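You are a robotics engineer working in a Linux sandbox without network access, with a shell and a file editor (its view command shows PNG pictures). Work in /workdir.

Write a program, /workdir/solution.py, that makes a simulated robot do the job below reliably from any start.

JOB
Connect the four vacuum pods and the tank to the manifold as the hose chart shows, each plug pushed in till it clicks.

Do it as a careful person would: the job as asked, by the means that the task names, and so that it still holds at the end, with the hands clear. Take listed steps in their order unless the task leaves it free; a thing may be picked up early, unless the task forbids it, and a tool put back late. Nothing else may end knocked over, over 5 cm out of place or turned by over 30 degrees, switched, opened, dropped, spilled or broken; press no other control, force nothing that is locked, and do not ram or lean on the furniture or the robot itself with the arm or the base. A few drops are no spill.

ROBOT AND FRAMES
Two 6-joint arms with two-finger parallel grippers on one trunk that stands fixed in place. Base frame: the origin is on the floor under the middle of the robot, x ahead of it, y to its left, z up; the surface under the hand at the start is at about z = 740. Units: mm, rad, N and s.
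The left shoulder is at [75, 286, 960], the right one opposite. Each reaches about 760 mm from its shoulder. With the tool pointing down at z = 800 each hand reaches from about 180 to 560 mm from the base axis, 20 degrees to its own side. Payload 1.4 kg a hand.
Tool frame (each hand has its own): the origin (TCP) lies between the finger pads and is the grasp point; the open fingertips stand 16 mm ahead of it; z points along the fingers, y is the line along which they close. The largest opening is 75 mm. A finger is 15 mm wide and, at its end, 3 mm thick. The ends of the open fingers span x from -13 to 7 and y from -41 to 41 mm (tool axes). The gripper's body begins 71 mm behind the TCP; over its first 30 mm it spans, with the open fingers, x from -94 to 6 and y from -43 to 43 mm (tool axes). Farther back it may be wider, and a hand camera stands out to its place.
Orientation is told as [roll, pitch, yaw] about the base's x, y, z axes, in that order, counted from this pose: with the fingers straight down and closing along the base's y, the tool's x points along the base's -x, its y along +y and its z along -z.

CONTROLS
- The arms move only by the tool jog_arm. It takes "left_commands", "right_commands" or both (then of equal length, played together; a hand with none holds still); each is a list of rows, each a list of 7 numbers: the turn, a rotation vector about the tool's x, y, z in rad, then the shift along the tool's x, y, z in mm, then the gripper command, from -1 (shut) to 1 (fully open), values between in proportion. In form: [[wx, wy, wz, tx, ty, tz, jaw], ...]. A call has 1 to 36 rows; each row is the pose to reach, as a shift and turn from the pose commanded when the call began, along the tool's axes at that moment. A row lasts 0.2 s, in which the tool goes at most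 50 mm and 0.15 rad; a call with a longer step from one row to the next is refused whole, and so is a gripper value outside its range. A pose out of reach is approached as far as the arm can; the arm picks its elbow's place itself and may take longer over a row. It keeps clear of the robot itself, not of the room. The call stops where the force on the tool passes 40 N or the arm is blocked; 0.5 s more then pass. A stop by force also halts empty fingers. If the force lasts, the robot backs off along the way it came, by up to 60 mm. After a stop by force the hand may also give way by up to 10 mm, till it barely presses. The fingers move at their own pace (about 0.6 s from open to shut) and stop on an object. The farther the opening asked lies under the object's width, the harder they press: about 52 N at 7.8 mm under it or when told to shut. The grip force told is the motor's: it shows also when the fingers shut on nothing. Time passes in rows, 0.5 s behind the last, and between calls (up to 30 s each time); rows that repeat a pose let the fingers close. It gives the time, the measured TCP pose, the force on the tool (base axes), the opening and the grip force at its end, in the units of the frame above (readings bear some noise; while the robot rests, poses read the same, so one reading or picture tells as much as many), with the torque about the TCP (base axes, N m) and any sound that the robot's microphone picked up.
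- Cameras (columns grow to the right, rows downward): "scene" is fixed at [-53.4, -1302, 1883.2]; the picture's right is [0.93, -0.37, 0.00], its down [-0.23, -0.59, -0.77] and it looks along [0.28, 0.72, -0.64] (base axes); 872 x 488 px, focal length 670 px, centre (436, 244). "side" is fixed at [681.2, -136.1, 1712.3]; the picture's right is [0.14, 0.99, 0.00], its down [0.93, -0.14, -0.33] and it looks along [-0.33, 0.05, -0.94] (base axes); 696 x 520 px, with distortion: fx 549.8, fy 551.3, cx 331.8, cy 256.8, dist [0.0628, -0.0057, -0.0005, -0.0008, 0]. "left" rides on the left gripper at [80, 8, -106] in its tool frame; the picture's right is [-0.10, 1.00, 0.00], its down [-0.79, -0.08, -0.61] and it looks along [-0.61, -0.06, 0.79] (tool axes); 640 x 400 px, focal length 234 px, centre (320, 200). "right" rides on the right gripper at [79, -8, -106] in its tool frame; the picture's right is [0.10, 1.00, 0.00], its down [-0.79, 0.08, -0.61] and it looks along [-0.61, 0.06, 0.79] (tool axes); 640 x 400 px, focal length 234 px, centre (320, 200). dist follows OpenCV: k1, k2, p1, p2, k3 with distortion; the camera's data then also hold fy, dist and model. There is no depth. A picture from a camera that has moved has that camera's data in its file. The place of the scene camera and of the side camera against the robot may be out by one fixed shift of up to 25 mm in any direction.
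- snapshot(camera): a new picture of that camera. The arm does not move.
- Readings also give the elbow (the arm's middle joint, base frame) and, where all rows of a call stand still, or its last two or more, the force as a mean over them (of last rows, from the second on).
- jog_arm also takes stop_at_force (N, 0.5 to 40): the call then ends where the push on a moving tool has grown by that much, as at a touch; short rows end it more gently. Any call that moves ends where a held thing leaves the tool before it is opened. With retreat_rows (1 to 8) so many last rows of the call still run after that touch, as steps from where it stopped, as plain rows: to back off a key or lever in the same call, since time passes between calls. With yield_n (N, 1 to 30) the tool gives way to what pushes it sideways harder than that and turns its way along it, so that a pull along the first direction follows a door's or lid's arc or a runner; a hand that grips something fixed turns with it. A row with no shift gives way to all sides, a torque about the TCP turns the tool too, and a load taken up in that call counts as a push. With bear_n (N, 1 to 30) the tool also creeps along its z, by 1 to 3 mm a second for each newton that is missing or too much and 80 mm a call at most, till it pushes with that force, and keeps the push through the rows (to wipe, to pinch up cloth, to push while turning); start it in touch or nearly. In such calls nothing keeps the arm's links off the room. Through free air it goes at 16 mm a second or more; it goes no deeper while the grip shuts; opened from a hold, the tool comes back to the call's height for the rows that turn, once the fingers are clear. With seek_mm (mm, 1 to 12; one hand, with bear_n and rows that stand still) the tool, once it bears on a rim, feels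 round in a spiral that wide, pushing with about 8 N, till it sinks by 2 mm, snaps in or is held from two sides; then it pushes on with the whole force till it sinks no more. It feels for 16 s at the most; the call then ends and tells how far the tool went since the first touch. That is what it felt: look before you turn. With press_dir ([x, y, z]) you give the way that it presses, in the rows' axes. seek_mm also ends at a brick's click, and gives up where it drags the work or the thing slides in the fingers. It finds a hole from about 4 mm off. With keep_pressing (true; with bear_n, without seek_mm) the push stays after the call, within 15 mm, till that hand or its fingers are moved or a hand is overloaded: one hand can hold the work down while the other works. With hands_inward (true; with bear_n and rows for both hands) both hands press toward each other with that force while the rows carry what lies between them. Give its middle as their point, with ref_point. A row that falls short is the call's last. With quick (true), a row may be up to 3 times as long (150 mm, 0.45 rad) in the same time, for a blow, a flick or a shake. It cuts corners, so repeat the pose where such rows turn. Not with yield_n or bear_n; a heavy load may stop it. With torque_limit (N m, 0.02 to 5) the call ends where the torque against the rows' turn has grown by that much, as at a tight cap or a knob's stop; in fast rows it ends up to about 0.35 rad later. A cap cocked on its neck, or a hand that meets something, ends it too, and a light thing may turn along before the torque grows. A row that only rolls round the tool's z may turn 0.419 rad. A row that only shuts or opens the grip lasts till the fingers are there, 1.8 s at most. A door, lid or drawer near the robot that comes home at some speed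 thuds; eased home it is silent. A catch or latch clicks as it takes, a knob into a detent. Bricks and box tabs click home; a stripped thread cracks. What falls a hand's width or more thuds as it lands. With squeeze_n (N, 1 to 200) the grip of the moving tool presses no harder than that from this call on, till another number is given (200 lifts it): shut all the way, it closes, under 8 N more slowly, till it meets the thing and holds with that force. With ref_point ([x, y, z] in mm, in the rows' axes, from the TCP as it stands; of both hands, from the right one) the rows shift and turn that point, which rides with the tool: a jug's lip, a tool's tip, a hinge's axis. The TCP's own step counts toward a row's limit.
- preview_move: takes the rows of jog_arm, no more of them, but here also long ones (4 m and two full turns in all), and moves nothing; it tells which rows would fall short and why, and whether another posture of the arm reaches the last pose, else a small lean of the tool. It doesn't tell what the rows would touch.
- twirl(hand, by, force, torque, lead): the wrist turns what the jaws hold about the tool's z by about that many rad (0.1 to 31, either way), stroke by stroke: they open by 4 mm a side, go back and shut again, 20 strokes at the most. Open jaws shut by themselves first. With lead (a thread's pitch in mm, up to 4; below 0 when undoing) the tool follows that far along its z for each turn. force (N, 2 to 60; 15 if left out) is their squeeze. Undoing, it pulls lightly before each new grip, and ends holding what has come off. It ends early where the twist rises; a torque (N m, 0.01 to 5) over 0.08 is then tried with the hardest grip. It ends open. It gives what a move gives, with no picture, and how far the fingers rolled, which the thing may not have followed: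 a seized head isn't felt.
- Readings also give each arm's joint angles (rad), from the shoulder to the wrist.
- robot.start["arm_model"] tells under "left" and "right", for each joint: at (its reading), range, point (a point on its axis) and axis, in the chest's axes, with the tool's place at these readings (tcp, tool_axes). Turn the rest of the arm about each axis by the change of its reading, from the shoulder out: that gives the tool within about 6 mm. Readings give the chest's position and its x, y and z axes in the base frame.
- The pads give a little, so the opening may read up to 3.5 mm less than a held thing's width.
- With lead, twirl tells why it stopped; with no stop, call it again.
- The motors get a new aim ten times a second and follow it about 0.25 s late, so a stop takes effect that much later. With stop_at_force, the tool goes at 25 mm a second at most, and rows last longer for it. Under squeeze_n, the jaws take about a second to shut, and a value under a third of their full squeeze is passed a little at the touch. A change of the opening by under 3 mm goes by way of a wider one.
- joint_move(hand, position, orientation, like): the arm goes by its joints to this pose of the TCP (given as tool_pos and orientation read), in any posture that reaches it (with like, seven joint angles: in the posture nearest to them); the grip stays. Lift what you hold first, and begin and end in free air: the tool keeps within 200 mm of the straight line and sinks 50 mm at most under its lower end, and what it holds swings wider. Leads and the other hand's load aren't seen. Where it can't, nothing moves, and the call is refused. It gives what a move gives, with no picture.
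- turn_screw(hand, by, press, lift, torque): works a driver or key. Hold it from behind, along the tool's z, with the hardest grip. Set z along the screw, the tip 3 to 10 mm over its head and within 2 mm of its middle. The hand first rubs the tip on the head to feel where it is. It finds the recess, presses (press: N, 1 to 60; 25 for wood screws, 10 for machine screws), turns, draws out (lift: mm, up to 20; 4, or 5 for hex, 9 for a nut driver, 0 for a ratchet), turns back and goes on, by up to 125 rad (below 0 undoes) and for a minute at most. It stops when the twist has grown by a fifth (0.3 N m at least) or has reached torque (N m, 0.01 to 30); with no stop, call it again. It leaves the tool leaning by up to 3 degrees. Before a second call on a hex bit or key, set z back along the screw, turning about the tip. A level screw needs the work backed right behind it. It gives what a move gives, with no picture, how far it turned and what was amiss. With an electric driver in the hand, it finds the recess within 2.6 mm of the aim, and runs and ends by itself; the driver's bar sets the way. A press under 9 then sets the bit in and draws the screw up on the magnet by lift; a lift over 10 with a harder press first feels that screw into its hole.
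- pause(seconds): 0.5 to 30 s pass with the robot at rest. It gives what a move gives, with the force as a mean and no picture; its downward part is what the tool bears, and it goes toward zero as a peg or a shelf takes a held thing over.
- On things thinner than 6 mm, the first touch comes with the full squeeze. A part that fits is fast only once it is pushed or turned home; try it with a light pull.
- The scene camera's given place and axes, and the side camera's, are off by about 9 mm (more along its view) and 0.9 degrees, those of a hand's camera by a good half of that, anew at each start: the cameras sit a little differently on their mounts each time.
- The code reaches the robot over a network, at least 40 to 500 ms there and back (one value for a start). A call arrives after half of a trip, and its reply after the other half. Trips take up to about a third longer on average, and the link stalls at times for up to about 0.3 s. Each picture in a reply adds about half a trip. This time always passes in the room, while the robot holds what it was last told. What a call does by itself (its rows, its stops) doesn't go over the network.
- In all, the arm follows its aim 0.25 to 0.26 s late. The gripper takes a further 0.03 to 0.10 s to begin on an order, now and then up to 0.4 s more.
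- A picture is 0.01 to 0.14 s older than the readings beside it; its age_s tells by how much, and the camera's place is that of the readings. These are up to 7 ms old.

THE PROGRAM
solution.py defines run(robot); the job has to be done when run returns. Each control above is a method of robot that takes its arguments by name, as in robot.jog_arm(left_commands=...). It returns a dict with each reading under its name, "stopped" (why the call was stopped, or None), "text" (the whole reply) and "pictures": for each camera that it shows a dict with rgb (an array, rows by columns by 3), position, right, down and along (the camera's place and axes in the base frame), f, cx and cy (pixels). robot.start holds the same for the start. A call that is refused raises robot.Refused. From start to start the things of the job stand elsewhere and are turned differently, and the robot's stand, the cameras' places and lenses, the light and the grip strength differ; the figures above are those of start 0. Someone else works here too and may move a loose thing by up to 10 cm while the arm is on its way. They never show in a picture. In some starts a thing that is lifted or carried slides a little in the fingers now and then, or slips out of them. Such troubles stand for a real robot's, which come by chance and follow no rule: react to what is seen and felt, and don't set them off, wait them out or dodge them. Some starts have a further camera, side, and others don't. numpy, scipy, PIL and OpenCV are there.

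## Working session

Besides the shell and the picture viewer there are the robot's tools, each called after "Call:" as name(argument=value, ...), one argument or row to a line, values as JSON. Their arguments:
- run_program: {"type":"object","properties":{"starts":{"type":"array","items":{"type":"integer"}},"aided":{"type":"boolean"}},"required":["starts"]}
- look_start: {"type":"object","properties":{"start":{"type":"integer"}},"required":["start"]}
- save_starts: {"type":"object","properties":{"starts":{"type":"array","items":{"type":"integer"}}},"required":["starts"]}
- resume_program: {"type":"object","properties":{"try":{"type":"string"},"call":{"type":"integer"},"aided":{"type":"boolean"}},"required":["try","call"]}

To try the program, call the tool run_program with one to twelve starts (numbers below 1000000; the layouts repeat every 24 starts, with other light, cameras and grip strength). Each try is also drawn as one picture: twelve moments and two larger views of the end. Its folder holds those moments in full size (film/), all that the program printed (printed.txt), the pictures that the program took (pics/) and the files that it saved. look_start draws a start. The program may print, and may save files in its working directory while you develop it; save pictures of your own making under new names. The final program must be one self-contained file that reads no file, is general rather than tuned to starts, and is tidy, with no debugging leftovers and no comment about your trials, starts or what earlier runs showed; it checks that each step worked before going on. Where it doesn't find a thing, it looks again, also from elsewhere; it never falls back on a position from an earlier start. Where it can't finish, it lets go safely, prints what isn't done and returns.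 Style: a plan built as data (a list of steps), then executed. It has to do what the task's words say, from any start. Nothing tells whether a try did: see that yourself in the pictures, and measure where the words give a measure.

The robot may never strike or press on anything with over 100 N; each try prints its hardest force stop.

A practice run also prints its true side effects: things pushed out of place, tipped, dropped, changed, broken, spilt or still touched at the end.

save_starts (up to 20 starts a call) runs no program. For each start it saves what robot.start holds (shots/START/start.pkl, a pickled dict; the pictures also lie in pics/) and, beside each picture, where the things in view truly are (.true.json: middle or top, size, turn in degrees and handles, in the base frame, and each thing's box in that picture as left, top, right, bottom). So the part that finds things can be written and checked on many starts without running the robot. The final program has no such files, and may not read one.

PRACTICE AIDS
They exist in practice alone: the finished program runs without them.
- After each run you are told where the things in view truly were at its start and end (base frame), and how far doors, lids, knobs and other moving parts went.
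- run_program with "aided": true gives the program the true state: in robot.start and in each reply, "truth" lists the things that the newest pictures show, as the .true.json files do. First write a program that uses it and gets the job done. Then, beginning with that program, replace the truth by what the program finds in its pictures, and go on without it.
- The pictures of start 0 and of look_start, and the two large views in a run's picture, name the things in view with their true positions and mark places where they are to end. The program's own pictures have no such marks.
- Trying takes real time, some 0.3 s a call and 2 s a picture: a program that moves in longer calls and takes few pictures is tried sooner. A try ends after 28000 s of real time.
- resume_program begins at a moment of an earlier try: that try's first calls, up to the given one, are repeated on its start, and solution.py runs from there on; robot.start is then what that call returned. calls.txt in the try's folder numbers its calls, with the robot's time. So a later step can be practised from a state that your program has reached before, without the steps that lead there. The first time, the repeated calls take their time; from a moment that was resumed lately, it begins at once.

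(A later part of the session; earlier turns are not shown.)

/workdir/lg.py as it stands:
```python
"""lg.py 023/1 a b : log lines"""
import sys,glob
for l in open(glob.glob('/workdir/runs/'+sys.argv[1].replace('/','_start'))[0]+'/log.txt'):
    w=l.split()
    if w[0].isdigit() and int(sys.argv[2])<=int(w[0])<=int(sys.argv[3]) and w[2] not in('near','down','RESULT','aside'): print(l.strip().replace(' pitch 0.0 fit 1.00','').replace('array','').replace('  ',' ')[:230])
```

Call:
run_program(
  starts=[1,2,4,5,6,7,8,9,10,14,17,20],
  aided=true,
)

```text
start 1: the program ran to its end; ended at 487 s after 300 calls; force stops 0; side effects: none; picture: runs/024_start1/film.png
truly, at the start (base frame, mm): red hose middle [320.0, 62.0, 747.0]; red hose plug middle [379.0, 317.0, 747.0], turned 80.0 degrees; red hose plug middle [263.0, -194.0, 747.0], turned -96.0 degrees; yellow hose middle [235.0, -84.0, 744.0]; yellow hose plug middle [206.0, 176.0, 747.0], turned 34.0 degrees; yellow hose plug middle [264.0, -345.0, 747.0], turned 155.0 degrees; green hose middle [366.0, -62.0, 744.0]; green hose plug middle [372.0, 199.0, 747.0], turned 100.0 degrees; green hose plug middle [363.0, -324.0, 747.0], turned 71.0 degrees; blue hose middle [333.0, -34.0, 744.0]; blue hose plug middle [315.0, 227.0, 747.0], turned 73.0 degrees; blue hose plug middle [320.0, -294.0, 747.0], turned 120.0 degrees; black hose middle [277.0, 89.0, 745.0]; black hose plug middle [279.0, 345.0, 747.0], turned 168.0 degrees; black hose plug middle [351.0, -158.0, 751.0], turned 22.0 degrees; hose chart middle [632.0, -49.0, 873.0], turned -78.0 degrees
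truly, at the end (base frame, mm): red hose middle [299.0, -93.0, 757.0]; red hose plug middle [406.0, 65.0, 772.0], turned 43.0 degrees; red hose plug middle [406.0, -221.0, 771.0], turned -164.0 degrees; yellow hose middle [199.0, 114.0, 750.0]; yellow hose plug middle [138.0, 330.0, 747.0], turned 4.0 degrees; yellow hose plug middle [406.0, 20.0, 771.0], turned 169.0 degrees; green hose middle [297.0, -176.0, 762.0]; green hose plug middle [407.0, -24.0, 772.0], turned 45.0 degrees; green hose plug middle [407.0, -320.0, 772.0], turned -113.0 degrees; blue hose middle [292.0, 36.0, 754.0]; blue hose plug middle [406.0, 190.0, 771.0], turned 19.0 degrees; blue hose plug middle [406.0, -71.0, 772.0], turned 81.0 degrees; black hose middle [308.0, -231.0, 763.0]; black hose plug middle [406.0, -113.0, 772.0], turned 85.0 degrees; black hose plug middle [407.0, -418.0, 772.0], turned 85.0 degrees

start 2: the program ran to its end; ended at 833 s after 480 calls; force stops 1, the hardest at 40 N; side effects: none; picture: runs/024_start2/film.png
truly, at the start (base frame, mm): red hose middle [382.0, 19.0, 744.0]; red hose plug middle [384.0, 281.0, 747.0], turned 92.0 degrees; red hose plug middle [380.0, -243.0, 747.0], turned 84.0 degrees; yellow hose middle [301.0, -34.0, 744.0]; yellow hose plug middle [268.0, 226.0, 747.0], turned -4.0 degrees; yellow hose plug middle [333.0, -293.0, 747.0], turned 116.0 degrees; green hose middle [454.0, 45.0, 746.0]; green hose plug middle [443.0, 306.0, 747.0], turned 108.0 degrees; green hose plug middle [452.0, -217.0, 747.0], turned 77.0 degrees; blue hose middle [434.0, 123.0, 744.0]; blue hose plug middle [412.0, 383.0, 747.0], turned 59.0 degrees; blue hose plug middle [484.0, -133.0, 747.0], turned 68.0 degrees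; black hose middle [329.0, 87.0, 744.0]; black hose plug middle [325.0, 349.0, 747.0], turned 103.0 degrees; black hose plug middle [345.0, -174.0, 747.0], turned 92.0 degrees
truly, at the end (base frame, mm): red hose middle [387.0, 26.0, 754.0]; red hose plug middle [506.0, 165.0, 771.0], turned 23.0 degrees; red hose plug middle [507.0, -120.0, 772.0], turned 174.0 degrees; yellow hose middle [385.0, 258.0, 755.0]; yellow hose plug middle [506.0, 395.0, 771.0], turned -32.0 degrees; yellow hose plug middle [506.0, 120.0, 771.0], turned 160.0 degrees; green hose middle [390.0, -70.0, 753.0]; green hose plug middle [506.0, 75.0, 770.0], turned -1.0 degrees; green hose plug middle [507.0, -220.0, 772.0], turned -131.0 degrees; blue hose middle [385.0, 176.0, 749.0]; blue hose plug middle [506.0, 290.0, 771.0], turned 31.0 degrees; blue hose plug middle [427.0, -2.0, 750.0], turned -74.0 degrees; black hose middle [391.0, -167.0, 757.0]; black hose plug middle [507.0, -15.0, 772.0], turned 90.0 degrees; black hose plug middle [506.0, -320.0, 771.0], turned 156.0 degrees

start 4: the program ran to its end; ended at 723 s after 450 calls; force stops 2, the hardest at 40 N; side effects: none; picture: runs/024_start4/film.png
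truly, at the start (base frame, mm): red hose middle [395.0, -195.0, 744.0]; red hose plug middle [395.0, 67.0, 747.0], turned 88.0 degrees; red hose plug middle [392.0, -456.0, 747.0], turned 85.0 degrees; yellow hose middle [237.0, -223.0, 744.0]; yellow hose plug middle [250.0, 38.0, 747.0], turned 10.0 degrees; yellow hose plug middle [225.0, -484.0, 747.0], turned 145.0 degrees; green hose middle [427.0, -72.0, 744.0]; green hose plug middle [426.0, 190.0, 747.0], turned 127.0 degrees; green hose plug middle [428.0, -333.0, 747.0], turned 63.0 degrees; blue hose middle [359.0, -73.0, 744.0]; blue hose plug middle [362.0, 188.0, 747.0], turned 94.0 degrees; blue hose plug middle [329.0, -332.0, 747.0], turned 83.0 degrees; black hose middle [274.0, 2.0, 744.0]; black hose plug middle [256.0, 263.0, 747.0], turned 132.0 degrees; black hose plug middle [292.0, -259.0, 747.0], turned 66.0 degrees; hose chart middle [701.0, -158.0, 873.0], turned -80.0 degrees
truly, at the end (base frame, mm): red hose middle [344.0, -141.0, 753.0]; red hose plug middle [456.0, 16.0, 772.0], turned -6.0 degrees; red hose plug middle [456.0, -271.0, 771.0], turned 174.0 degrees; yellow hose middle [335.0, 108.0, 756.0]; yellow hose plug middle [457.0, 245.0, 772.0], turned 19.0 degrees; yellow hose plug middle [457.0, -30.0, 772.0], turned -97.0 degrees; green hose middle [365.0, -260.0, 766.0]; green hose plug middle [456.0, -76.0, 772.0], turned -117.0 degrees; green hose plug middle [452.0, -370.0, 770.0], turned 129.0 degrees; blue hose middle [336.0, -1.0, 754.0]; blue hose plug middle [456.0, 139.0, 772.0], turned 51.0 degrees; blue hose plug middle [456.0, -121.0, 772.0], turned 165.0 degrees; black hose middle [341.0, -317.0, 756.0]; black hose plug middle [457.0, -165.0, 772.0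], turned 51.0 degrees; black hose plug middle [456.0, -470.0, 771.0], turned -125.0 degrees

start 5: the program ran to its end; ended at 762 s after 517 calls; force stops 1, the hardest at 40 N; side effects: none; picture: runs/024_start5/film.png
truly, at the start (base frame, mm): red hose middle [396.0, -44.0, 747.0]; red hose plug middle [379.0, 216.0, 749.0], turned -169.0 degrees; red hose plug middle [384.0, -305.0, 748.0], turned -8.0 degrees; yellow hose middle [440.0, -182.0, 745.0]; yellow hose plug middle [493.0, 75.0, 748.0], turned -103.0 degrees; yellow hose plug middle [383.0, -437.0, 747.0], turned 73.0 degrees; green hose middle [475.0, -49.0, 744.0]; green hose plug middle [478.0, 212.0, 747.0], turned 99.0 degrees; green hose plug middle [472.0, -311.0, 747.0], turned 64.0 degrees; blue hose middle [405.0, 99.0, 744.0]; blue hose plug middle [382.0, 359.0, 747.0], turned 76.0 degrees; blue hose plug middle [426.0, -162.0, 747.0], turned 98.0 degrees; black hose middle [383.0, 113.0, 746.0]; black hose plug middle [432.0, 370.0, 747.0], turned -60.0 degrees; black hose plug middle [340.0, -145.0, 747.0], turned 148.0 degrees
truly, at the end (base frame, mm): red hose middle [387.0, -27.0, 762.0]; red hose plug middle [506.0, 115.0, 772.0], turned 91.0 degrees; red hose plug middle [507.0, -170.0, 772.0], turned 89.0 degrees; yellow hose middle [387.0, 208.0, 756.0]; yellow hose plug middle [506.0, 346.0, 772.0], turned 87.0 degrees; yellow hose plug middle [457.0, 58.0, 753.0], turned -39.0 degrees; green hose middle [420.0, -78.0, 759.0]; green hose plug middle [505.0, 27.0, 771.0], turned 42.0 degrees; green hose plug middle [505.0, -267.0, 771.0], turned -128.0 degrees; blue hose middle [400.0, 116.0, 756.0]; blue hose plug middle [506.0, 240.0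, 771.0], turned 24.0 degrees; blue hose plug middle [506.0, -20.0, 771.0], turned 147.0 degrees; black hose middle [391.0, -218.0, 756.0]; black hose plug middle [507.0, -65.0, 772.0], turned -82.0 degrees; black hose plug middle [507.0, -370.0, 772.0], turned 127.0 degrees

start 6: the program ran to its end; ended at 515 s after 294 calls; force stops 1, the hardest at 40 N; side effects: none; picture: runs/024_start6/film.png
truly, at the start (base frame, mm): red hose middle [357.0, -127.0, 744.0]; red hose plug middle [360.0, 134.0, 747.0], turned 91.0 degrees; red hose plug middle [357.0, -389.0, 747.0], turned 85.0 degrees; yellow hose middle [257.0, -12.0, 744.0]; yellow hose plug middle [258.0, 250.0, 747.0], turned 13.0 degrees; yellow hose plug middle [256.0, -274.0, 747.0], turned 147.0 degrees; green hose middle [480.0, -16.0, 744.0]; green hose plug middle [492.0, 245.0, 747.0], turned 97.0 degrees; green hose plug middle [475.0, -278.0, 747.0], turned 79.0 degrees; blue hose middle [451.0, 71.0, 744.0]; blue hose plug middle [489.0, 330.0, 747.0], turned 68.0 degrees; blue hose plug middle [413.0, -188.0, 747.0], turned 102.0 degrees; black hose middle [385.0, 45.0, 744.0]; black hose plug middle [391.0, 306.0, 747.0], turned 94.0 degrees; black hose plug middle [400.0, -216.0, 747.0], turned 93.0 degrees; hose chart middle [721.0, -113.0, 873.0], turned -82.0 degrees
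truly, at the end (base frame, mm): red hose middle [386.0, -76.0, 756.0]; red hose plug middle [506.0, 65.0, 771.0], turned 7.0 degrees; red hose plug middle [506.0, -220.0, 771.0], turned 143.0 degrees; yellow hose middle [385.0, 158.0, 755.0]; yellow hose plug middle [507.0, 295.0, 772.0], turned -1.0 degrees; yellow hose plug middle [505.0, 20.0, 771.0], turned 172.0 degrees; green hose middle [398.0, -197.0, 756.0]; green hose plug middle [506.0, -26.0, 772.0], turned 70.0 degrees; green hose plug middle [507.0, -320.0, 772.0], turned -127.0 degrees; blue hose middle [402.0, 19.0, 756.0]; blue hose plug middle [506.0, 189.0, 772.0], turned 78.0 degrees; blue hose plug middle [506.0, -71.0, 772.0], turned -139.0 degrees; black hose middle [399.0, -243.0, 757.0]; black hose plug middle [506.0, -114.0, 772.0], turned -104.0 degrees; black hose plug middle [506.0, -419.0, 772.0], turned -100.0 degrees

start 7: the program ran to its end; ended at 413 s after 297 calls; force stops 0; side effects: none; picture: runs/024_start7/film.png
truly, at the start (base frame, mm): red hose middle [340.0, -115.0, 744.0]; red hose plug middle [331.0, 147.0, 747.0], turned 94.0 degrees; red hose plug middle [349.0, -377.0, 747.0], turned 87.0 degrees; yellow hose middle [263.0, -145.0, 744.0]; yellow hose plug middle [263.0, 116.0, 747.0], turned 79.0 degrees; yellow hose plug middle [269.0, -407.0, 747.0], turned 110.0 degrees; green hose middle [432.0, -62.0, 744.0]; green hose plug middle [419.0, 199.0, 747.0], turned 130.0 degrees; green hose plug middle [445.0, -324.0, 747.0], turned 66.0 degrees; blue hose middle [393.0, 111.0, 744.0]; blue hose plug middle [421.0, 371.0, 747.0], turned 46.0 degrees; blue hose plug middle [364.0, -149.0, 747.0], turned 108.0 degrees; black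 hose middle [298.0, -23.0, 744.0]; black hose plug middle [308.0, 238.0, 747.0], turned 107.0 degrees; black hose plug middle [318.0, -283.0, 747.0], turned 107.0 degrees
truly, at the end (base frame, mm): red hose middle [337.0, -28.0, 755.0]; red hose plug middle [457.0, 115.0, 772.0], turned -38.0 degrees; red hose plug middle [457.0, -170.0, 772.0], turned 97.0 degrees; yellow hose middle [335.0, 207.0, 756.0]; yellow hose plug middle [456.0, 345.0, 772.0], turned 4.0 degrees; yellow hose plug middle [457.0, 70.0, 772.0], turned -107.0 degrees; green hose middle [340.0, -121.0, 756.0]; green hose plug middle [456.0, 25.0, 772.0], turned 63.0 degrees; green hose plug middle [457.0, -270.0, 772.0], turned 110.0 degrees; blue hose middle [333.0, 110.0, 754.0]; blue hose plug middle [457.0, 240.0, 771.0], turned 3.0 degrees; blue hose plug middle [457.0, -20.0, 772.0], turned 110.0 degrees; black hose middle [340.0, -214.0, 757.0]; black hose plug middle [457.0, -65.0, 772.0], turned 87.0 degrees; black hose plug middle [456.0, -369.0, 772.0], turned 104.0 degrees

start 8: the program ran to its end; ended at 595 s after 327 calls; force stops 1, the hardest at 40 N; side effects: none; picture: runs/024_start8/film.png
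truly, at the start (base frame, mm): red hose middle [341.0, 7.0, 744.0]; red hose plug middle [323.0, 268.0, 747.0], turned 97.0 degrees; red hose plug middle [358.0, -255.0, 747.0], turned 88.0 degrees; yellow hose middle [235.0, -8.0, 744.0]; yellow hose plug middle [236.0, 254.0, 747.0], turned 13.0 degrees; yellow hose plug middle [233.0, -270.0, 747.0], turned 147.0 degrees; green hose middle [432.0, 37.0, 744.0]; green hose plug middle [429.0, 299.0, 747.0], turned 131.0 degrees; green hose plug middle [435.0, -225.0, 747.0], turned 61.0 degrees; blue hose middle [385.0, 107.0, 744.0]; blue hose plug middle [391.0, 368.0, 747.0], turned 50.0 degrees; blue hose plug middle [379.0, -155.0, 747.0], turned 114.0 degrees; black hose middle [312.0, -57.0, 744.0]; black hose plug middle [309.0, 205.0, 747.0], turned 129.0 degrees; black hose plug middle [314.0, -319.0, 747.0], turned 62.0 degrees
truly, at the end (base frame, mm): red hose middle [338.0, 22.0, 755.0]; red hose plug middle [457.0, 165.0, 772.0], turned 69.0 degrees; red hose plug middle [457.0, -120.0, 772.0], turned -164.0 degrees; yellow hose middle [335.0, 257.0, 757.0]; yellow hose plug middle [456.0, 395.0, 771.0], turned 24.0 degrees; yellow hose plug middle [457.0, 120.0, 772.0], turned -80.0 degrees; green hose middle [346.0, -95.0, 756.0]; green hose plug middle [457.0, 75.0, 772.0], turned -76.0 degrees; green hose plug middle [457.0, -220.0, 772.0], turned -169.0 degrees; blue hose middle [357.0, 113.0, 765.0]; blue hose plug middle [455.0, 289.0, 771.0], turned -25.0 degrees; blue hose plug middle [457.0, 30.0, 772.0], turned -151.0 degrees; black hose middle [345.0, -145.0, 761.0]; black hose plug middle [454.0, -14.0, 772.0], turned -124.0 degrees; black hose plug middle [456.0, -319.0, 772.0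], turned 117.0 degrees

start 9: the program ran to its end; ended at 506 s after 350 calls; force stops 0; side effects: none; picture: runs/024_start9/film.png
truly, at the start (base frame, mm): red hose middle [363.0, -112.0, 744.0]; red hose plug middle [367.0, 148.0, 747.0], turned -177.0 degrees; red hose plug middle [343.0, -373.0, 747.0], turned 111.0 degrees; yellow hose middle [367.0, -81.0, 746.0]; yellow hose plug middle [288.0, 168.0, 747.0], turned 65.0 degrees; yellow hose plug middle [424.0, -336.0, 747.0], turned 104.0 degrees; green hose middle [477.0, -57.0, 744.0]; green hose plug middle [470.0, 205.0, 747.0], turned 132.0 degrees; green hose plug middle [485.0, -319.0, 747.0], turned 62.0 degrees; blue hose middle [420.0, 88.0, 744.0]; blue hose plug middle [427.0, 350.0, 747.0], turned 83.0 degrees; blue hose plug middle [419.0, -174.0, 747.0], turned 109.0 degrees; black hose middle [342.0, 71.0, 746.0]; black hose plug middle [368.0, 331.0, 747.0], turned 112.0 degrees; black hose plug middle [314.0, -189.0, 747.0], turned 73.0 degrees
truly, at the end (base frame, mm): red hose middle [388.0, -79.0, 756.0]; red hose plug middle [507.0, 65.0, 772.0], turned -4.0 degrees; red hose plug middle [507.0, -220.0, 772.0], turned -171.0 degrees; yellow hose middle [391.0, 136.0, 758.0]; yellow hose plug middle [506.0, 294.0, 772.0], turned 57.0 degrees; yellow hose plug middle [506.0, 19.0, 772.0], turned -60.0 degrees; green hose middle [409.0, -135.0, 761.0]; green hose plug middle [507.0, -24.0, 772.0], turned 15.0 degrees; green hose plug middle [507.0, -319.0, 772.0], turned -136.0 degrees; blue hose middle [385.0, 50.0, 753.0]; blue hose plug middle [506.0, 190.0, 772.0], turned 72.0 degrees; blue hose plug middle [507.0, -70.0, 771.0], turned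 -174.0 degrees; black hose middle [391.0, -265.0, 756.0]; black hose plug middle [507.0, -115.0, 772.0], turned 36.0 degrees; black hose plug middle [507.0, -420.0, 771.0], turned -177.0 degrees

start 10: the program ran to its end; ended at 543 s after 342 calls; force stops 0; side effects: none; picture: runs/024_start10/film.png
truly, at the start (base frame, mm): red hose middle [428.0, -108.0, 744.0]; red hose plug middle [393.0, 151.0, 747.0], turned 80.0 degrees; red hose plug middle [463.0, -367.0, 747.0], turned 61.0 degrees; yellow hose middle [306.0, -150.0, 744.0]; yellow hose plug middle [255.0, 107.0, 747.0], turned 24.0 degrees; yellow hose plug middle [357.0, -407.0, 747.0], turned 159.0 degrees; green hose middle [491.0, 68.0, 744.0]; green hose plug middle [507.0, 329.0, 747.0], turned 113.0 degrees; green hose plug middle [480.0, -194.0, 747.0], turned 94.0 degrees; blue hose middle [432.0, 9.0, 746.0]; blue hose plug middle [475.0, 266.0, 747.0], turned 97.0 degrees; blue hose plug middle [378.0, -247.0, 747.0], turned -104.0 degrees; black hose middle [334.0, 122.0, 744.0]; black hose plug middle [318.0, 383.0, 747.0], turned 134.0 degrees; black hose plug middle [350.0, -139.0, 747.0], turned 64.0 degrees
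truly, at the end (base frame, mm): red hose middle [387.0, -26.0, 756.0]; red hose plug middle [506.0, 115.0, 772.0], turned 50.0 degrees; red hose plug middle [506.0, -169.0, 771.0], turned -169.0 degrees; yellow hose middle [385.0, 208.0, 756.0]; yellow hose plug middle [506.0, 345.0, 772.0], turned 60.0 degrees; yellow hose plug middle [506.0, 70.0, 771.0], turned -178.0 degrees; green hose middle [388.0, -120.0, 753.0]; green hose plug middle [506.0, 25.0, 771.0], turned -2.0 degrees; green hose plug middle [504.0, -269.0, 772.0], turned 101.0 degrees; blue hose middle [385.0, 106.0, 754.0]; blue hose plug middle [506.0, 240.0, 772.0], turned -31.0 degrees; blue hose plug middle [506.0, -20.0, 771.0], turned -170.0 degrees; black hose middle [391.0, -216.0, 757.0]; black hose plug middle [506.0, -65.0, 771.0], turned -13.0 degrees; black hose plug middle [507.0, -369.0, 772.0], turned -164.0 degrees

start 14: the program ran to its end; ended at 758 s after 425 calls; force stops 0; side effects: none; picture: runs/024_start14/film.png
truly, at the start (base frame, mm): red hose middle [389.0, -106.0, 746.0]; red hose plug middle [458.0, 146.0, 748.0], turned -107.0 degrees; red hose plug middle [333.0, -362.0, 747.0], turned 82.0 degrees; yellow hose middle [273.0, -38.0, 744.0]; yellow hose plug middle [267.0, 224.0, 747.0], turned 15.0 degrees; yellow hose plug middle [280.0, -300.0, 747.0], turned 149.0 degrees; green hose middle [421.0, 10.0, 744.0]; green hose plug middle [408.0, 271.0, 747.0], turned 91.0 degrees; green hose plug middle [405.0, -250.0, 747.0], turned 53.0 degrees; blue hose middle [354.0, 82.0, 744.0]; blue hose plug middle [339.0, 343.0, 747.0], turned 82.0 degrees; blue hose plug middle [386.0, -177.0, 748.0], turned -80.0 degrees; black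 hose middle [402.0, 136.0, 754.0]; black hose plug middle [367.0, 390.0, 747.0], turned 168.0 degrees; black hose plug middle [506.0, -85.0, 811.0], turned 90.0 degrees; hose chart middle [699.0, 98.0, 873.0], turned -82.0 degrees
truly, at the end (base frame, mm): red hose middle [351.0, 30.0, 768.0]; red hose plug middle [456.0, 164.0, 772.0], turned -22.0 degrees; red hose plug middle [452.0, -117.0, 771.0], turned 94.0 degrees; yellow hose middle [335.0, 257.0, 756.0]; yellow hose plug middle [456.0, 395.0, 772.0], turned 38.0 degrees; yellow hose plug middle [457.0, 120.0, 772.0], turned -95.0 degrees; green hose middle [354.0, -54.0, 753.0]; green hose plug middle [456.0, 77.0, 772.0], turned 41.0 degrees; green hose plug middle [456.0, -220.0, 771.0], turned -134.0 degrees; blue hose middle [339.0, 136.0, 768.0]; blue hose plug middle [456.0, 289.0, 772.0], turned 74.0 degrees; blue hose plug middle [456.0, 30.0, 773.0], turned -31.0 degrees; black hose middle [382.0, -61.0, 785.0]; black hose plug middle [456.0, -15.0, 771.0], turned 17.0 degrees; black hose plug middle [395.0, -179.0, 751.0], turned 58.0 degrees

start 17: the program ran to its end; ended at 816 s after 589 calls; force stops 1, the hardest at 40 N; side effects: none; picture: runs/024_start17/film.png
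truly, at the start (base frame, mm): red hose middle [378.0, -8.0, 744.0]; red hose plug middle [438.0, 246.0, 747.0], turned 122.0 degrees; red hose plug middle [319.0, -263.0, 747.0], turned 140.0 degrees; yellow hose middle [286.0, -233.0, 744.0]; yellow hose plug middle [303.0, 28.0, 747.0], turned 72.0 degrees; yellow hose plug middle [274.0, -494.0, 747.0], turned 115.0 degrees; green hose middle [412.0, -167.0, 744.0]; green hose plug middle [434.0, 94.0, 747.0], turned 118.0 degrees; green hose plug middle [391.0, -428.0, 747.0], turned 62.0 degrees; blue hose middle [366.0, -15.0, 746.0]; blue hose plug middle [346.0, 245.0, 747.0], turned 64.0 degrees; blue hose plug middle [388.0, -276.0, 747.0], turned 109.0 degrees; black hose middle [264.0, -102.0, 746.0]; black hose plug middle [251.0, 159.0, 747.0], turned 124.0 degrees; black hose plug middle [307.0, -360.0, 748.0], turned -77.0 degrees; hose chart middle [694.0, -159.0, 873.0], turned -81.0 degrees
truly, at the end (base frame, mm): red hose middle [344.0, -105.0, 749.0]; red hose plug middle [371.0, 1.0, 762.0], turned -69.0 degrees; red hose plug middle [456.0, -269.0, 771.0], turned 118.0 degrees; yellow hose middle [394.0, 33.0, 771.0]; yellow hose plug middle [455.0, 241.0, 772.0], turned -86.0 degrees; yellow hose plug middle [454.0, -33.0, 773.0], turned 70.0 degrees; green hose middle [339.0, -222.0, 755.0]; green hose plug middle [456.0, -75.0, 771.0], turned 7.0 degrees; green hose plug middle [457.0, -370.0, 772.0], turned -171.0 degrees; blue hose middle [338.0, 10.0, 756.0]; blue hose plug middle [456.0, 140.0, 771.0], turned 8.0 degrees; blue hose plug middle [456.0, -121.0, 771.0], turned -159.0 degrees; black hose middle [371.0, -273.0, 764.0]; black hose plug middle [456.0, -161.0, 772.0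], turned 92.0 degrees; black hose plug middle [456.0, -468.0, 772.0], turned 117.0 degrees

start 20: the program ran to its end; ended at 680 s after 421 calls; force stops 3, the hardest at 40 N; side effects: none; picture: runs/024_start20/film.png
truly, at the start (base frame, mm): red hose middle [393.0, 18.0, 744.0]; red hose plug middle [452.0, 268.0, 748.0], turned -114.0 degrees; red hose plug middle [386.0, -242.0, 747.0], turned 79.0 degrees; yellow hose middle [249.0, -11.0, 744.0]; yellow hose plug middle [244.0, 251.0, 747.0], turned 14.0 degrees; yellow hose plug middle [254.0, -273.0, 747.0], turned 148.0 degrees; green hose middle [372.0, 94.0, 746.0]; green hose plug middle [358.0, 353.0, 747.0], turned 149.0 degrees; green hose plug middle [426.0, -161.0, 747.0], turned -80.0 degrees; blue hose middle [435.0, 177.0, 744.0]; blue hose plug middle [441.0, 438.0, 747.0], turned 55.0 degrees; blue hose plug middle [435.0, -85.0, 747.0], turned 86.0 degrees; black hose middle [326.0, 170.0, 744.0]; black hose plug middle [364.0, 428.0, 747.0], turned 42.0 degrees; black hose plug middle [293.0, -90.0, 747.0], turned 74.0 degrees; hose chart middle [722.0, 52.0, 873.0], turned -92.0 degrees
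truly, at the end (base frame, mm): red hose middle [337.0, 70.0, 756.0]; red hose plug middle [457.0, 215.0, 772.0], turned 11.0 degrees; red hose plug middle [457.0, -70.0, 772.0], turned 156.0 degrees; yellow hose middle [334.0, 306.0, 756.0]; yellow hose plug middle [456.0, 444.0, 772.0], turned 1.0 degrees; yellow hose plug middle [456.0, 170.0, 772.0], turned -83.0 degrees; green hose middle [340.0, -20.0, 755.0]; green hose plug middle [457.0, 125.0, 772.0], turned 40.0 degrees; green hose plug middle [457.0, -170.0, 772.0], turned 144.0 degrees; blue hose middle [335.0, 211.0, 753.0]; blue hose plug middle [456.0, 340.0, 771.0], turned 44.0 degrees; blue hose plug middle [457.0, 80.0, 772.0], turned 167.0 degrees; black hose middle [341.0, -117.0, 756.0]; black hose plug middle [457.0, 35.0, 772.0], turned 94.0 degrees; black hose plug middle [456.0, -269.0, 771.0], turned 173.0 degrees
```

```bash
cd /workdir && python sm.py 024 | sed -E 's/ low\(p[-0-9.]+ f([0-9.]+)\)/ f\1/; s/ => True//; s/ => False/ --/' | grep -v ' OUT' | cut -c1-260 | head -130
```

```text
== 024_start1
27@44 green POD 4 R f0.82 g14.2 off-1.6 |40 1 0 -1 t91 SNAP
53@88 green C R f0.83 g14.3 off1.55 |66! -1 0 0 t91 SNAP
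76@126 red POD 3 R f0.82 g14.3 off0.84 |89 0 0 -1 t92 SNAP
99@163 red A L f0.84 g14.2 off-0.1 |112 1 0 0 t91 SNAP
122@200 blue POD 2 L f0.85 g13.9 off-0.2 |135 2 0 -1 t91 SNAP
148@241 blue D L f0.29 --
159@261 blue D R f0.38 --
170@280 black TANK R f0.76 g14.2 off-2.8 |183 -1 2 -2 t91 SNAP
196@321 black IN R f0.64 g14.0 off-3.2 |209 0 0 -1 t92 SNAP
225@369 blue D R Piece LAY f0.85 g4.60 --
239@392 blue D R f0.68 g14.1 off-1.1 |252 0 2 -1 t91 SNAP MISS
265@431 yellow B R f0.85 g14.4 off-0.5 |278 2 0 -1 t92 SNAP
 300 486 END ['POD 1'] 12
== 024_start2
30@51 blue POD 2 L f0.83 g14.1 off4.12 |43! 0 0 0 t89 SNAP
56@98 blue D R f0.69 g15.8 off-4.6 RE-1.5 |73 -20 -6 2 t96 x-13,-8,3,t95 x-10,-5,4,t95 MISS |85 -15 -1 7 t95 x-13,-4,6,t95 x-11,-4,6,t96 |97 -16 1 4 t95 x-13,1,4,t95 x-13,2,4,t95 --
113@204 blue D L f0.84 g18.7 --
128@230 blue D L f0.87 g19.0 --
143@255 green POD 4 R f0.85 g14.4 off-0.2 |156 1 0 0 t90 SNAP
169@298 green C L f0.82 g13.9 off-2.7 |182! 0 0 0 t89 SNAP
195@342 red A L f0.69 g13.9 off-4.2 |208 2 0 -1 t91 SNAP
221@387 red POD 3 R f0.87 g14.1 off-1.4 |234 2 0 0 t90 SNAP
247@432 blue D L f0.35 --
258@452 blue D L f0.37 --
269@472 black TANK R f0.81 g14.1 off-2.7 |282 3 0 -1 t93 SNAP
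292@511 black IN R f0.86 g14.0 off-3.2 |305 1 0 -1 t91 SNAP
318@555 yellow POD 1 L f0.95 g13.8 off-0.8 |331 0 0 -2 t95 SNAP
341@594 yellow B L f0.86 g14.0 off1.13 |354 0 1 0 t94 SNAP
367@638 blue D R f0.41 STOPF MISS --
380@660 blue D R f0.36 --
391@680 blue D R f0.34 --
402@699 blue D R f0.35 --
413@718 blue D L Piece LAY f0.83 g4.90 --
430@746 blue D L f0.68 g14.5 off1.91 |443! -18 1 9 t84 x-16,0,5,t84 x-14,1,7,t85 |455! -18 1 12 t84 x-13,0,11,t84 x-13,-2,10,t84 |467! -17 1 8 t84 x-14,-2,7,t84 x-13,-2,7,t84 --
 480 832 END ['D'] 20
== 024_start4
27@41 green POD 4 R f0.82 g14.0 off-0.0 |40 -1 0 0 t91 SNAP
53@84 green C L f0.53 g13.9 off-15. RE-2.5 |70! 2 -4 14 t48 x10,-2,17,t19 x13,-3,25,t18 |82! 8 -1 18 t19 x10,0,17,t18 x10,-2,19,t18 |94! 9 0 15 t19 x10,0,13,t18 x10,0,12,t19 --
107@179 green C R f0.82 g13.9 off3.19 |120 0 0 -1 t92 SNAP
133@219 red A R f0.84 g14.2 off-0.9 |146 -1 -2 -3 t91 SNAP
159@261 red POD 3 R f0.54 g14.1 off-2.2 |172 0 0 -1 t91 SNAP
182@296 blue POD 2 R f0.83 g14.0 off-5.2 RE-1.2 MISS --
206@337 blue POD 2 L f0.86 g14.5 off-0.4 |219 0 1 -3 t91 SNAP
232@376 blue D R f0.39 --
243@395 blue D R f0.50 g5.60 --
258@420 blue D R f0.64 g14.2 off-0.6 |271 1 0 -1 t92 SNAP
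284@461 black TANK R STOPr MISS --
291@473 black TANK R f0.51 g14.4 off1.71 MISS POP MISS |304! 4 1 -1 t92 STOPF SNAP
326@520 green C R f0.83 g14.1 off0.52 |339! 1 1 3 t83 SNAP
349@557 black IN R f0.56 STOPF g24.2 --
361@579 black IN R f0.80 g13.9 off-0.0 |374 0 0 -1 t91 SNAP
384@616 yellow POD 1 R LAY f0.96 g13.9 --
404@648 yellow POD 1 L f0.95 g14.2 off-1.4 |417 0 0 0 t90 SNAP
427@683 yellow B L MISS f0.81 g14.2 off-1.5 |440 0 0 0 t90 SNAP
 MISS 450 722 END [] 18
== 024_start5
30@43 green POD 4 R f0.88 g13.9 off-1.3 |43 2 1 0 t90 SNAP
56@80 green C L f0.86 g14.0 off-2.8 |69 -1 0 0 t92 SNAP
79@113 yellow POD 1 L high:None --
88@127 blue D L f0.47 STOPF g15.5 off-6.6 RE0.39 --
109@162 blue POD 2 L f0.83 g14.2 off-0.2 |122 1 0 -1 t91 SNAP
135@201 blue D R f0.74 g5.00 --
150@226 yellow POD 1 R Piece LAY f0.89 --
161@243 blue D R f0.82 g14.1 off-1.4 |174! 3 0 0 t91 SNAP
187@280 yellow POD 1 L high:None --
196@293 yellow POD 1 L f0.66 g14.1 off-3.0 |209 -2 0 -1 t90 SNAP
222@328 yellow B L MISS f0.70 g13.9 off-1.0 |235 -6 0 10 t104 x-2,0,9,t104 x-1,1,10,t104 |247! -5 1 1 t91 x-3,4,0,t90 x5,0,-1,t92 |259 -8 3 8 t103 x-2,5,8,t103 x-1,5,10,t104 --
275@415 yellow B L Piece LAY f0.86 --
289@436 yellow B L Piece LAY f0.85 STOPr MISS --
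303@457 black TANK R LAY f0.67 g13.9 --
323@486 black TANK R f0.85 g13.5 off-3.0 |336! 3 0 0 t90 SNAP
352@526 black IN R f0.85 g13.7 off-3.9 |365 1 0 0 t91 SNAP
381@566 red A L f0.88 g13.9 off-1.3 |394 0 0 0 t91 SNAP
410@604 red POD 3 R f0.86 g14.0 off-2.9 |423 3 0 0 t91 SNAP
439@641 yellow B L Piece LAY f0.84 g5.00 --
453@663 yellow B L Piece LAY f0.84 g4.60 MISS --
467@683 yellow B L f0.81 g13.9 off-0.0 |480! 1 0 5 t110 x0,0,2,t109 x0,0,-1,t108 MISS MISS |492! 0 3 5 t110 x0,3,2,t109 x0,0,3,t108 MISS MISS |504! 0 1 0 t109 x0,2,-1,t109 x0,1,-1,t109 MISS MISS --
 517 762 END ['B'] 21
== 024_start6
30@51 green C L f0.77 g13.9 off-0.5 |43 2 0 -1 t91 SNAP
56@99 green POD 4 R Piece LAY f0.76 g4.40 --
73@131 green POD 4 R f0.81 g13.9 off-1.3 |86 0 0 -1 t91 SNAP
99@176 blue POD 2 L f0.82 g14.2 off0.64 |112 0 0 -1 t91 SNAP
125@220 blue D R f0.85 g13.9 off0.38 |138 0 0 -1 t91 SNAP
148@259 black TANK R f0.66 STOPF g16.0 off3.36 |161 3 0 -1 t93 SNAP
171@299 black IN R f0.61 g13.9 off-1.5 |184 3 0 -1 t93 SNAP
197@342 red A R f0.83 g14.0 off-0.8 |210 0 0 -1 t92 SNAP
223@386 red POD 3 R f0.77 g14.1 off-1.3 |236 1 0 -1 t92 SNAP
246@426 yellow POD 1 L f0.93 g14.1 off0.34 |259 -2 1 0 t92 x6,0,0,t91 SNAP
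270@469 yellow B L f0.88 g14.1 off0.80 |283 -1 0 2 t96 x4,0,-2,t96 SNAP
 294 514 END [] 11
== 024_start7
30@42 green C R f0.88 g14.1 off2.66 |43! 2 0 0 t91 SNAP
56@80 green POD 4 R Piece LAY f0.70 g0.10 --
68@98 green POD 4 R f0.93 g14.3 off-1.4 |81 3 0 0 t90 SNAP
91@129 blue POD 2 L f0.85 g13.9 off-1.9 |104 1 0 0 t91 SNAP
114@161 blue D L f0.70 g14.2 off-1.5 |127 0 0 0 t89 SNAP
137@193 red A R f0.86 g14.1 off-3.1 |150 0 0 0 t90 SNAP
160@225 red POD 3 R f0.88 g14.2 off-0.6 |173 2 1 0 t90 SNAP
183@256 black TANK R f0.85 g14.0 off-2.9 |196! 3 1 -1 t92 SNAP
209@290 black IN R f0.45 g14.0 off-4.9 RE-3.6 |226 2 0 0 t90 SNAP
236@326 yellow POD 1 R LAY f0.91 g14.2 --
250@347 yellow POD 1 L f0.94 g13.9 off1.65 |263 -1 0 1 t89 SNAP
273@378 yellow B L STOPr MISS f0.79 g14.2 off-1.2 |287 -1 -4 1 t90 SNAP
 297 412 END [] 12
== 024_start8
21@37 green POD 4 R f0.87 g13.9 off-4.1 |34 0 0 -2 t90 SNAP
47@84 green C L f0.89 g13.8 off-1.1 |60 3 0 0 t91 SNAP
73@130 blue POD 2 L f0.83 g13.9 off4.06 |86! -1 -2 6 t97 x-1,-1,4,t96 STOPF x-1,-1,3,t100 |98! 0 1 2 t90 SNAP
108@195 blue D L MISS f0.79 g14.2 off0.04 |121 0 -1 1 t90 SNAP
131@236 red POD 3 R f0.86 g13.9 off1.01 |144 1 0 0 t90 SNAP
157@282 red A L f0.52 THUD g12.8 off9.09 RE14.3 --
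175@314 red A L f0.88 g14.2 off0.41 |188 3 0 0 t90 SNAP
198@353 black TANK R f0.83 g14.4 off-1.9 |211! 0 0 -1 t92 SNAP
221@395 black IN R f0.53 g13.5 off-9.0 RE-5.8 |238 -1 0 0 t89 x6,0,0,t89 SNAP
249@447 yellow POD 1 L LAY f0.96 g14.0 --
263@474 yellow POD 1 L f0.92 g14.0 off0.21 |276 1 0 -1 t91 SNAP
286@514 yellow B L high:None --
292@528 yellow B L f0.83 g14.2 off-0.9 |305 -1 3 -2 t88 x-1,3,-4,t87 x-1,3,-2,t87 |317 0 0 1 t89 SNAP
 MISS 327 593 END [] 13
== 024_start9
30@41 green POD 4 R f0.76 g14.1 off-0.8 |43 1 0 0 t91 SNAP
56@80 green C R f0.87 g13.6 off-2.4 |69 0 0 0 t89 SNAP
82@116 blue D L f0.47 g14.0 off-2.7 |95 -1 1 0 t90 SNAP
108@153 blue POD 2 L f0.84 g13.9 off-0.6 |121 1 0 -1 t91 SNAP
131@185 red POD 3 R f0.87 g13.9 off-1.0 |144 1 0 0 t90 SNAP
154@221 red A R f0.88 g13.9 off0.74 |167 0 0 0 t90 SNAP
177@257 yellow POD 1 L Piece LAY f0.88 g4.20 --
194@282 yellow POD 1 L f0.95 g14.0 off0.06 |207 2 -1 1 t88 SNAP
```

```bash
cd /workdir && python sm.py 024 | sed -E 's/ low\(p[-0-9.]+ f([0-9.]+)\)/ f\1/; s/ => True//; s/ => False/ --/' | grep -v ' OUT' | cut -c1-260 | tail -n +131; for s in 1 2 4 5 6 7 8 9 10 14 17 20; do echo $s $(grep -h 'Not done' runs/024_start$s/printed.txt); done
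```

```text
217@313 yellow B L f0.88 g14.1 off-1.1 |230 0 0 -1 t92 SNAP
240@345 black TANK R LAY f0.52 g14.0 --
254@368 black TANK R f0.79 g13.7 off-0.1 |267 0 1 -13 t76 x0,2,-16,t75 x0,0,-18,t75 |279 0 0 -8 t76 x0,1,-12,t75 x0,0,-14,t75 MISS |291 0 0 -10 t79 x0,0,-12,t78 x0,0,-14,t77 MISS --
304@444 black TANK R f0.76 g13.8 off-0.9 |317 2 0 0 t91 SNAP
327@474 black IN R f0.75 g13.6 off-3.7 |340 0 -1 -2 t90 SNAP
 350 506 END [] 13
== 024_start10
24@36 green POD 4 R f0.70 g14.2 off-1.5 |37 1 0 0 t91 SNAP
50@77 green C R LAY high:None --
59@95 red A L f0.84 g13.9 off-0.7 |72 -1 1 1 t91 SNAP
85@137 green C L high:None --
94@155 green C L Piece LAY f0.74 g4.90 --
111@184 green C L f0.83 g13.9 off-0.8 |124! -1 0 1 t92 SNAP
137@222 red POD 3 R f0.66 g14.3 off-1.7 |150 0 0 0 t91 SNAP
163@261 blue POD 2 L f0.73 g14.1 off-1.8 |176 -1 1 3 t97 x-1,2,1,t96 x4,1,-1,t94 |188! -2 1 0 t91 x7,0,0,t92 SNAP
199@316 blue D L f0.65 g14.2 off-4.1 |212 0 0 0 t90 SNAP
222@352 black TANK R LAY f0.60 g13.3 --
236@378 black TANK R f0.75 g13.9 off-0.9 |249! 3 1 -1 t91 SNAP
259@412 black IN R f0.76 g14.0 off-4.1 |272 2 0 -1 t93 SNAP
282@448 yellow POD 1 R LAY f0.93 g14.4 --
296@471 yellow POD 1 L f0.91 g14.2 off1.82 |309! -1 0 0 t90 SNAP
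319@506 yellow B L f0.87 g14.2 off1.03 |332 -2 2 2 t92 SNAP
 342 542 END [] 15
== 024_start14
30@54 green POD 4 R f0.78 g14.4 off0.40 |43 4 0 -1 t92 SNAP
56@98 green C R f0.85 g13.9 off-1.7 |69 1 0 0 t91 SNAP
79@139 red A L f0.81 g14.1 off-1.8 |92 1 0 -1 t92 SNAP
102@179 red POD 3 R f0.86 g14.0 off0.37 |115 1 0 0 t90 SNAP
131@227 black IN L f0.78 g14.1 off0.33 |144 1 0 -1 t92 SNAP
157@272 blue POD 2 L f0.78 g14.2 off0.26 |170! 2 0 -1 t91 SNAP
186@321 blue D L f0.60 g13.7 off-2.5 |199! 2 0 0 t90 SNAP
212@366 black TANK L Piece LAY high:None --
221@383 black TANK R Piece LAY f0.80 g4.90 MISS --
238@415 black TANK L LAY high:None --
247@434 black TANK R f0.60 g0.00 --
262@460 yellow POD 1 L f0.93 g14.0 off-4.4 |275 -1 -1 6 t98 x-1,-1,4,t97 x-1,-1,3,t96 |287! 0 0 0 t90 SNAP
300@527 yellow B L f0.85 g14.7 off0.72 |313 2 0 0 t89 SNAP
323@568 black TANK R Piece LAY f0.49 --
331@581 black TANK L Piece LAY low:None --
348@612 black TANK R Piece LAY f0.60 --
356@628 black TANK R Piece LAY low:None --
367@648 black TANK L Piece LAY high:None --
376@664 black TANK R Piece LAY f0.54 --
390@688 black TANK R Piece LAY f0.63 --
407@721 black TANK R Piece LAY high:None --
 425 756 END ['TANK'] 21
== 024_start17
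18@22 green POD 4 R f0.83 g14.4 off-1.1 |31 0 0 0 t89 SNAP
44@58 green C R f0.85 g14.0 off0.71 |57! -1 0 0 t90 SNAP
67@89 red POD 3 R f0.87 g14.1 off-0.2 |80 1 0 0 t90 SNAP
93@124 red A L f0.76 g14.2 off0.27 |106! -10 2 -2 t90 x-6,-2,-4,t90 STOPF x-9,2,-11,t86 MISS |118! MISS -9 2 -1 t90 x-7,8,-4,t90 x-7,8,-3,t90 MISS |130! -8 2 -1 t89 x-8,3,-5,t90 x-7,2,-4,t90 MISS --
146@206 red A L Piece LAY f0.50 --
157@223 blue POD 2 L f0.79 g14.1 off-0.6 |170 0 0 -1 t91 SNAP
183@257 red A L LAY f0.85 g14.2 --
200@279 red A L f0.81 g14.2 off22.1 RE1.50 |217! -19 0 14 t84 x-12,1,13,t83 x-11,-2,15,t84 |229! -21 0 15 t84 x-12,-2,17,t84 x-12,0,18,t84 |241! -20 -1 14 t84 x-15,-1,13,t84 x-12,-4,14,t83 --
257@357 red A L f0.81 g13.9 off1.86 |270! -6 1 0 t90 x-7,2,-3,t90 x-5,7,-4,t91 MISS |282! -6 0 2 t89 x-7,1,-3,t90 x-6,6,-4,t90 MISS |294! -6 0 -2 t89 x-7,2,-7,t90 x-5,7,-8,t90 MISS --
307@427 blue D R f0.69 g14.1 off-2.2 |320 0 0 0 t91 SNAP
333@461 red A L Piece LAY f0.47 --
344@478 yellow POD 1 R LAY f0.99 g14.1 --
361@501 yellow POD 1 L f0.90 g13.9 off0.59 |374! -1 -1 3 t89 x6,0,1,t89 SNAP
385@535 yellow B L f0.84 g14.0 off-3.8 |398 0 0 0 t91 SNAP
411@570 black TANK R f0.86 g14.4 off0.23 |424! 1 0 -1 t93 SNAP
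434@602 black IN R f0.61 g13.9 off-0.2 MISS POP MISS MISS |447! -1 0 -4 t90 x-1,0,-5,t89 x-1,0,-7,t88 MISS |459 2 0 0 t89 SNAP
484@662 red A R LAY f0.89 g14.3 --
501@686 red A L high:None --
510@702 yellow POD 1 L f0.87 g14.2 off0.03 |523 1 0 0 t91 SNAP
539@738 red A L f0.67 g14.1 off-0.9 |552! 2 0 7 t126 x3,0,5,t126 x3,0,6,t126 MISS |564! 2 0 9 t126 x3,0,9,t126 x3,0,8,t126 |576! 2 1 6 t127 x3,1,4,t127 x3,0,5,t126 MISS --
 589 816 END ['A', 'B'] 20
== 024_start20
21@32 blue POD 2 L f0.72 g14.0 off-0.1 |34! 2 0 -1 t91 SNAP
50@80 blue D L Piece LAY f0.66 --
64@106 red A L f0.83 g13.8 off2.10 |77! 0 0 0 t91 SNAP
90@148 red POD 3 L f0.75 g14.0 off-3.0 |103 -2 0 1 t90 SNAP
116@190 blue D L f0.28 --
130@213 green POD 4 R f0.89 g14.0 off0.33 |143! 3 0 0 t91 SNAP
159@255 green C L f0.85 g13.5 off-12. RE-18. |176 2 0 0 t90 x2,0,0,t90 STOPF x2,0,-2,t94 |188! 1 0 0 t89 x2,0,0,t89 x2,0,0,t89 |200 2 0 0 t90 STOPF x2,0,0,t89 x2,0,0,t89 --
216@348 green C L f0.85 g14.0 off0.27 |229! 1 0 0 t91 SNAP
242@387 blue D R Piece LAY f0.77 g4.40 --
256@413 blue D L f0.61 g14.3 off-0.9 |269 1 0 0 t90 SNAP
279@447 black TANK L LAY f0.68 g6.90 --
291@469 yellow POD 1 L LAY f0.94 g14.2 --
305@492 yellow POD 1 L f0.89 g14.5 off0.64 |318 -1 0 1 t90 x5,0,0,t90 SNAP
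329@531 black TANK L LAY f0.82 g13.9 --
343@558 black TANK R f0.86 g14.4 off0.34 |356! 1 0 -1 t87 STOPF x1,0,-2,t91 SNAP
367@594 black IN R f0.63 g13.8 off-8.6 RE-5.6 MISS |384 1 0 0 t91 SNAP
397@640 yellow B L f0.81 g14.3 off-2.8 |410 -1 1 3 t89 x3,0,0,t90 SNAP
 421 679 END [] 17
1
2
4
5
6
7
8
9
10
14
17
20
```

```bash
cd /workdir
python lg.py 024/2 50 130 | cut -c1-220; cat pv.py; cat tv.py
```

```text
53 92 seen blue ; green (425 320 100 0.64) (456 -196 -85 0.67); red (369 292 91 0.67) (387 -226 -89 0.67); black (305 356 91 0.80) (348 -160 -75 0.77); yellow (256 231 100 0.85) (343 -280 -80 0.73)
56 98 seen blue (486 -76 115 0.60); green (426 321 95 0.67) (456 -196 -85 0.67); red (368 292 89 0.73) (387 -219 -80 0.71); black (305 356 91 0.80) (348 -160 -75 0.77); yellow (256 231 100 0.85) (341 -273 -75 0.82)
56 98 option D 4.50 0 Plug None
56 98 MOVE blue D right Plug blue [486.0 -76.0 747.4] yaw 115.4 pitch 0.0 fit 0.60 4.50
58 105 high blue [494.0 -74.0 747.4] yaw 106.2 pitch 0.0 fit 0.66 (0.6108652381980153, -0.42, -0.3, False)
60 108 low blue [494.9 -75.9 749.7] yaw 113.9 pitch 3.6 fit 0.69 0.07 TRUE 487 -102 747 t90
63 113 gap 15.80
64 113 grip blue [ 1.1 0.0 19.7] yaw 180.0 pitch 24.3 fit 0.69 -> blue [ 0.5 1.6 22.9] yaw 180.0 pitch 20.1 fit 0.11 -4.60
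68 118 regrip blue [-3.2 2.0 31.3] yaw 180.0 pitch 13.6 fit 0.10 -1.58
73 127 slit True 5 [517.0 54.6 771.0] blue [-4.4 2.1 32.6] yaw 180.0 pitch 16.3 fit 0.07 [-38.6 -4.0 -5.3] REL -55 -4 -1 t94
78 138 push [ 4.2 -5.0 -0.9] REL -13 -8 3 t95
79 142 push [ 7.7 -2.4 0.4] REL -10 -5 4 t95
80 143 MISS [('right', ([448.2, 48.6, 792.1,  0.1,  0.5,  0.0]), ([13.0, 9.8, 4.0]))]
85 149 slit True 5 [517.1 54.8 771.0] blue [-4.6 2.2 33.0] yaw 180.0 pitch 16.3 fit 0.08 [-41.5 -4.5 -4.1] REL -58 -4 0 t94
90 159 push [ 4.3 -1.6 1.8] REL -13 -4 6 t95
91 163 push [ 6.0 -1.9 1.5] REL -11 -4 6 t96
97 171 slit True 5 [517.1 54.9 771.0] blue [-6.4 -0.2 34.6] yaw 180.0 pitch 21.3 fit 0.09 [-39.4 -6.9 -3.5] REL -59 -4 3 t95
102 181 push [ 6.0 1.5 -2.6] REL -13 1 4 t95
103 185 push [ 7.3 1.1 -2.3] REL -13 2 4 t95
110 199 seen blue (421 28 31 0.68); green (405 343 85 0.65) (433 -166 -69 0.64); red (368 294 95 0.67) (385 -223 -89 0.65); black (303 357 80 0.80) (347 -149 -80 0.76); yellow (256 232 100 0.85) (342 -276 -80 0.73)
113 204 seen blue (421 28 31 0.68); green (405 343 80 0.71) (433 -166 -69 0.64); red (368 294 95 0.67) (387 -220 -80 0.71); black (303 357 80 0.80) (347 -149 -80 0.76); yellow (256 232 100 0.85) (342 -274 -80 0.81)
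113 204 option D 0.00 2 Plug None
113 204 MOVE blue D left Plug blue [421.0 28.0 747.4] yaw 30.8 pitch 0.0 fit 0.68 0.00
115 210 high blue [422.0 30.0 747.4] yaw 35.4 pitch 0.0 fit 0.74 (0.6108652381980153, 0, 0, False)
117 213 low blue [421.7 30.5 747.0] yaw 34.9 pitch 9.2 fit 0.84 0.01 TRUE 418 11 751 t86
120 218 gap 18.70
125 224 seen blue (421 27 35 0.66); green (404 342 80 0.64) (436 -168 -69 0.63); red (367 295 95 0.64) (388 -224 -89 0.68); black (303 357 80 0.79) (349 -152 -85 0.81); yellow (255 234 100 0.84) (344 -277 -80 0.74)
128 230 seen blue (421 27 35 0.66); green (405 342 75 0.72) (436 -168 -69 0.63); red (367 295 95 0.64) (387 -219 -80 0.69); black (304 360 80 0.81) (349 -152 -85 0.81); yellow (255 234 100 0.84) (343 -273 -80 0.80)
128 230 option D 5.00 4 Plug None
128 230 MOVE blue D left Plug blue [421.0 27.0 747.4] yaw 35.4 pitch 0.0 fit 0.66 5.00
130 236 high blue [424.0 30.0 747.4] yaw 33.8 pitch 0.0 fit 0.75 (0.6108652381980153, 0, 0, False)
"""pv.py 023/1:208,210 ... whole views, upright"""
from off import *
ims=[];lab=[];k=1
for a in sys.argv[1:]:
    r,ns=a.split(':');V=views(r.replace('/','_start'))
    for n in ns.split(','):
        n=min(m for m in V if m>=int(n));v=mkview(V[n]);ims.append(cv2.resize(bgr(v)[::-1,::-1][90:].copy(),None,fx=.8,fy=.8,interpolation=cv2.INTER_AREA));lab.append(f'{r[4:]}:{n}{v.arm.side[0]}')
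mont(ims,3,'v/a.png',labels=lab)
"""tv.py 023/1:207,226 ... : the last two bench views before these calls laid flat (robot at the bottom); o = true plugs, line = detections"""
from off import *
k=.5;X,Y=np.meshgrid(np.arange(580,140,-1/k),np.arange(500,-520,-1/k),indexing='ij');W=np.stack([X,Y,0*X+745],-1)
px=lambda p:(int((500-p[1])*k),int((580-p[0])*k))
ims=[];lab=[]
for a in sys.argv[1:]:
    r,ns=a.split(':');V=views(r.replace('/','_start'))
    for n in map(int,ns.split(',')):
        high=[m for m in V if m<=n+1 and V[m]['gap']>70]
        ms=[max(m for m in high if V[m]['side']==s) for s in SIDES]
        ms=sorted(m for m in high if m>=min(ms)-1-3*0)[-2:] if 0 else ms
        out=np.zeros(X.shape+(3,),np.float32);best=np.full(X.shape,1e9)
        for m in ms:
            v=mkview(V[m]);c=v.at(v.rgb,W);d=np.linalg.norm(W-v.place,axis=-1);ok=np.isfinite(c).all(-1)&(d<best);out[ok]=c[ok];best[ok]=d[ok]
        im=np.clip(out[...,::-1]*215,0,255).astype(np.uint8).copy()
        for t in V[ms[-1]]['truth'] or []:
            if 'plug' in t['name'] and t['centre'][2]<765: cv2.circle(im,px(t['centre']),13,(255,0,255),1)
        ims.append(im);lab.append(f'{r[4:]}:{n} '+','.join(p.replace('POD ','') for p in PORTS if p in v.map.filled))
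mont(ims,3,'v/a.png',labels=lab)
```

```bash
cd /workdir && python pv.py 024/2:1,28,30,55,56,58,60,64,113,117,260,480 && python tv.py 024/2:30,56 && cp v/a.png v/b.png && python pv.py 024/2:56,58,60,64,115,117
```

```text
(no output)
```

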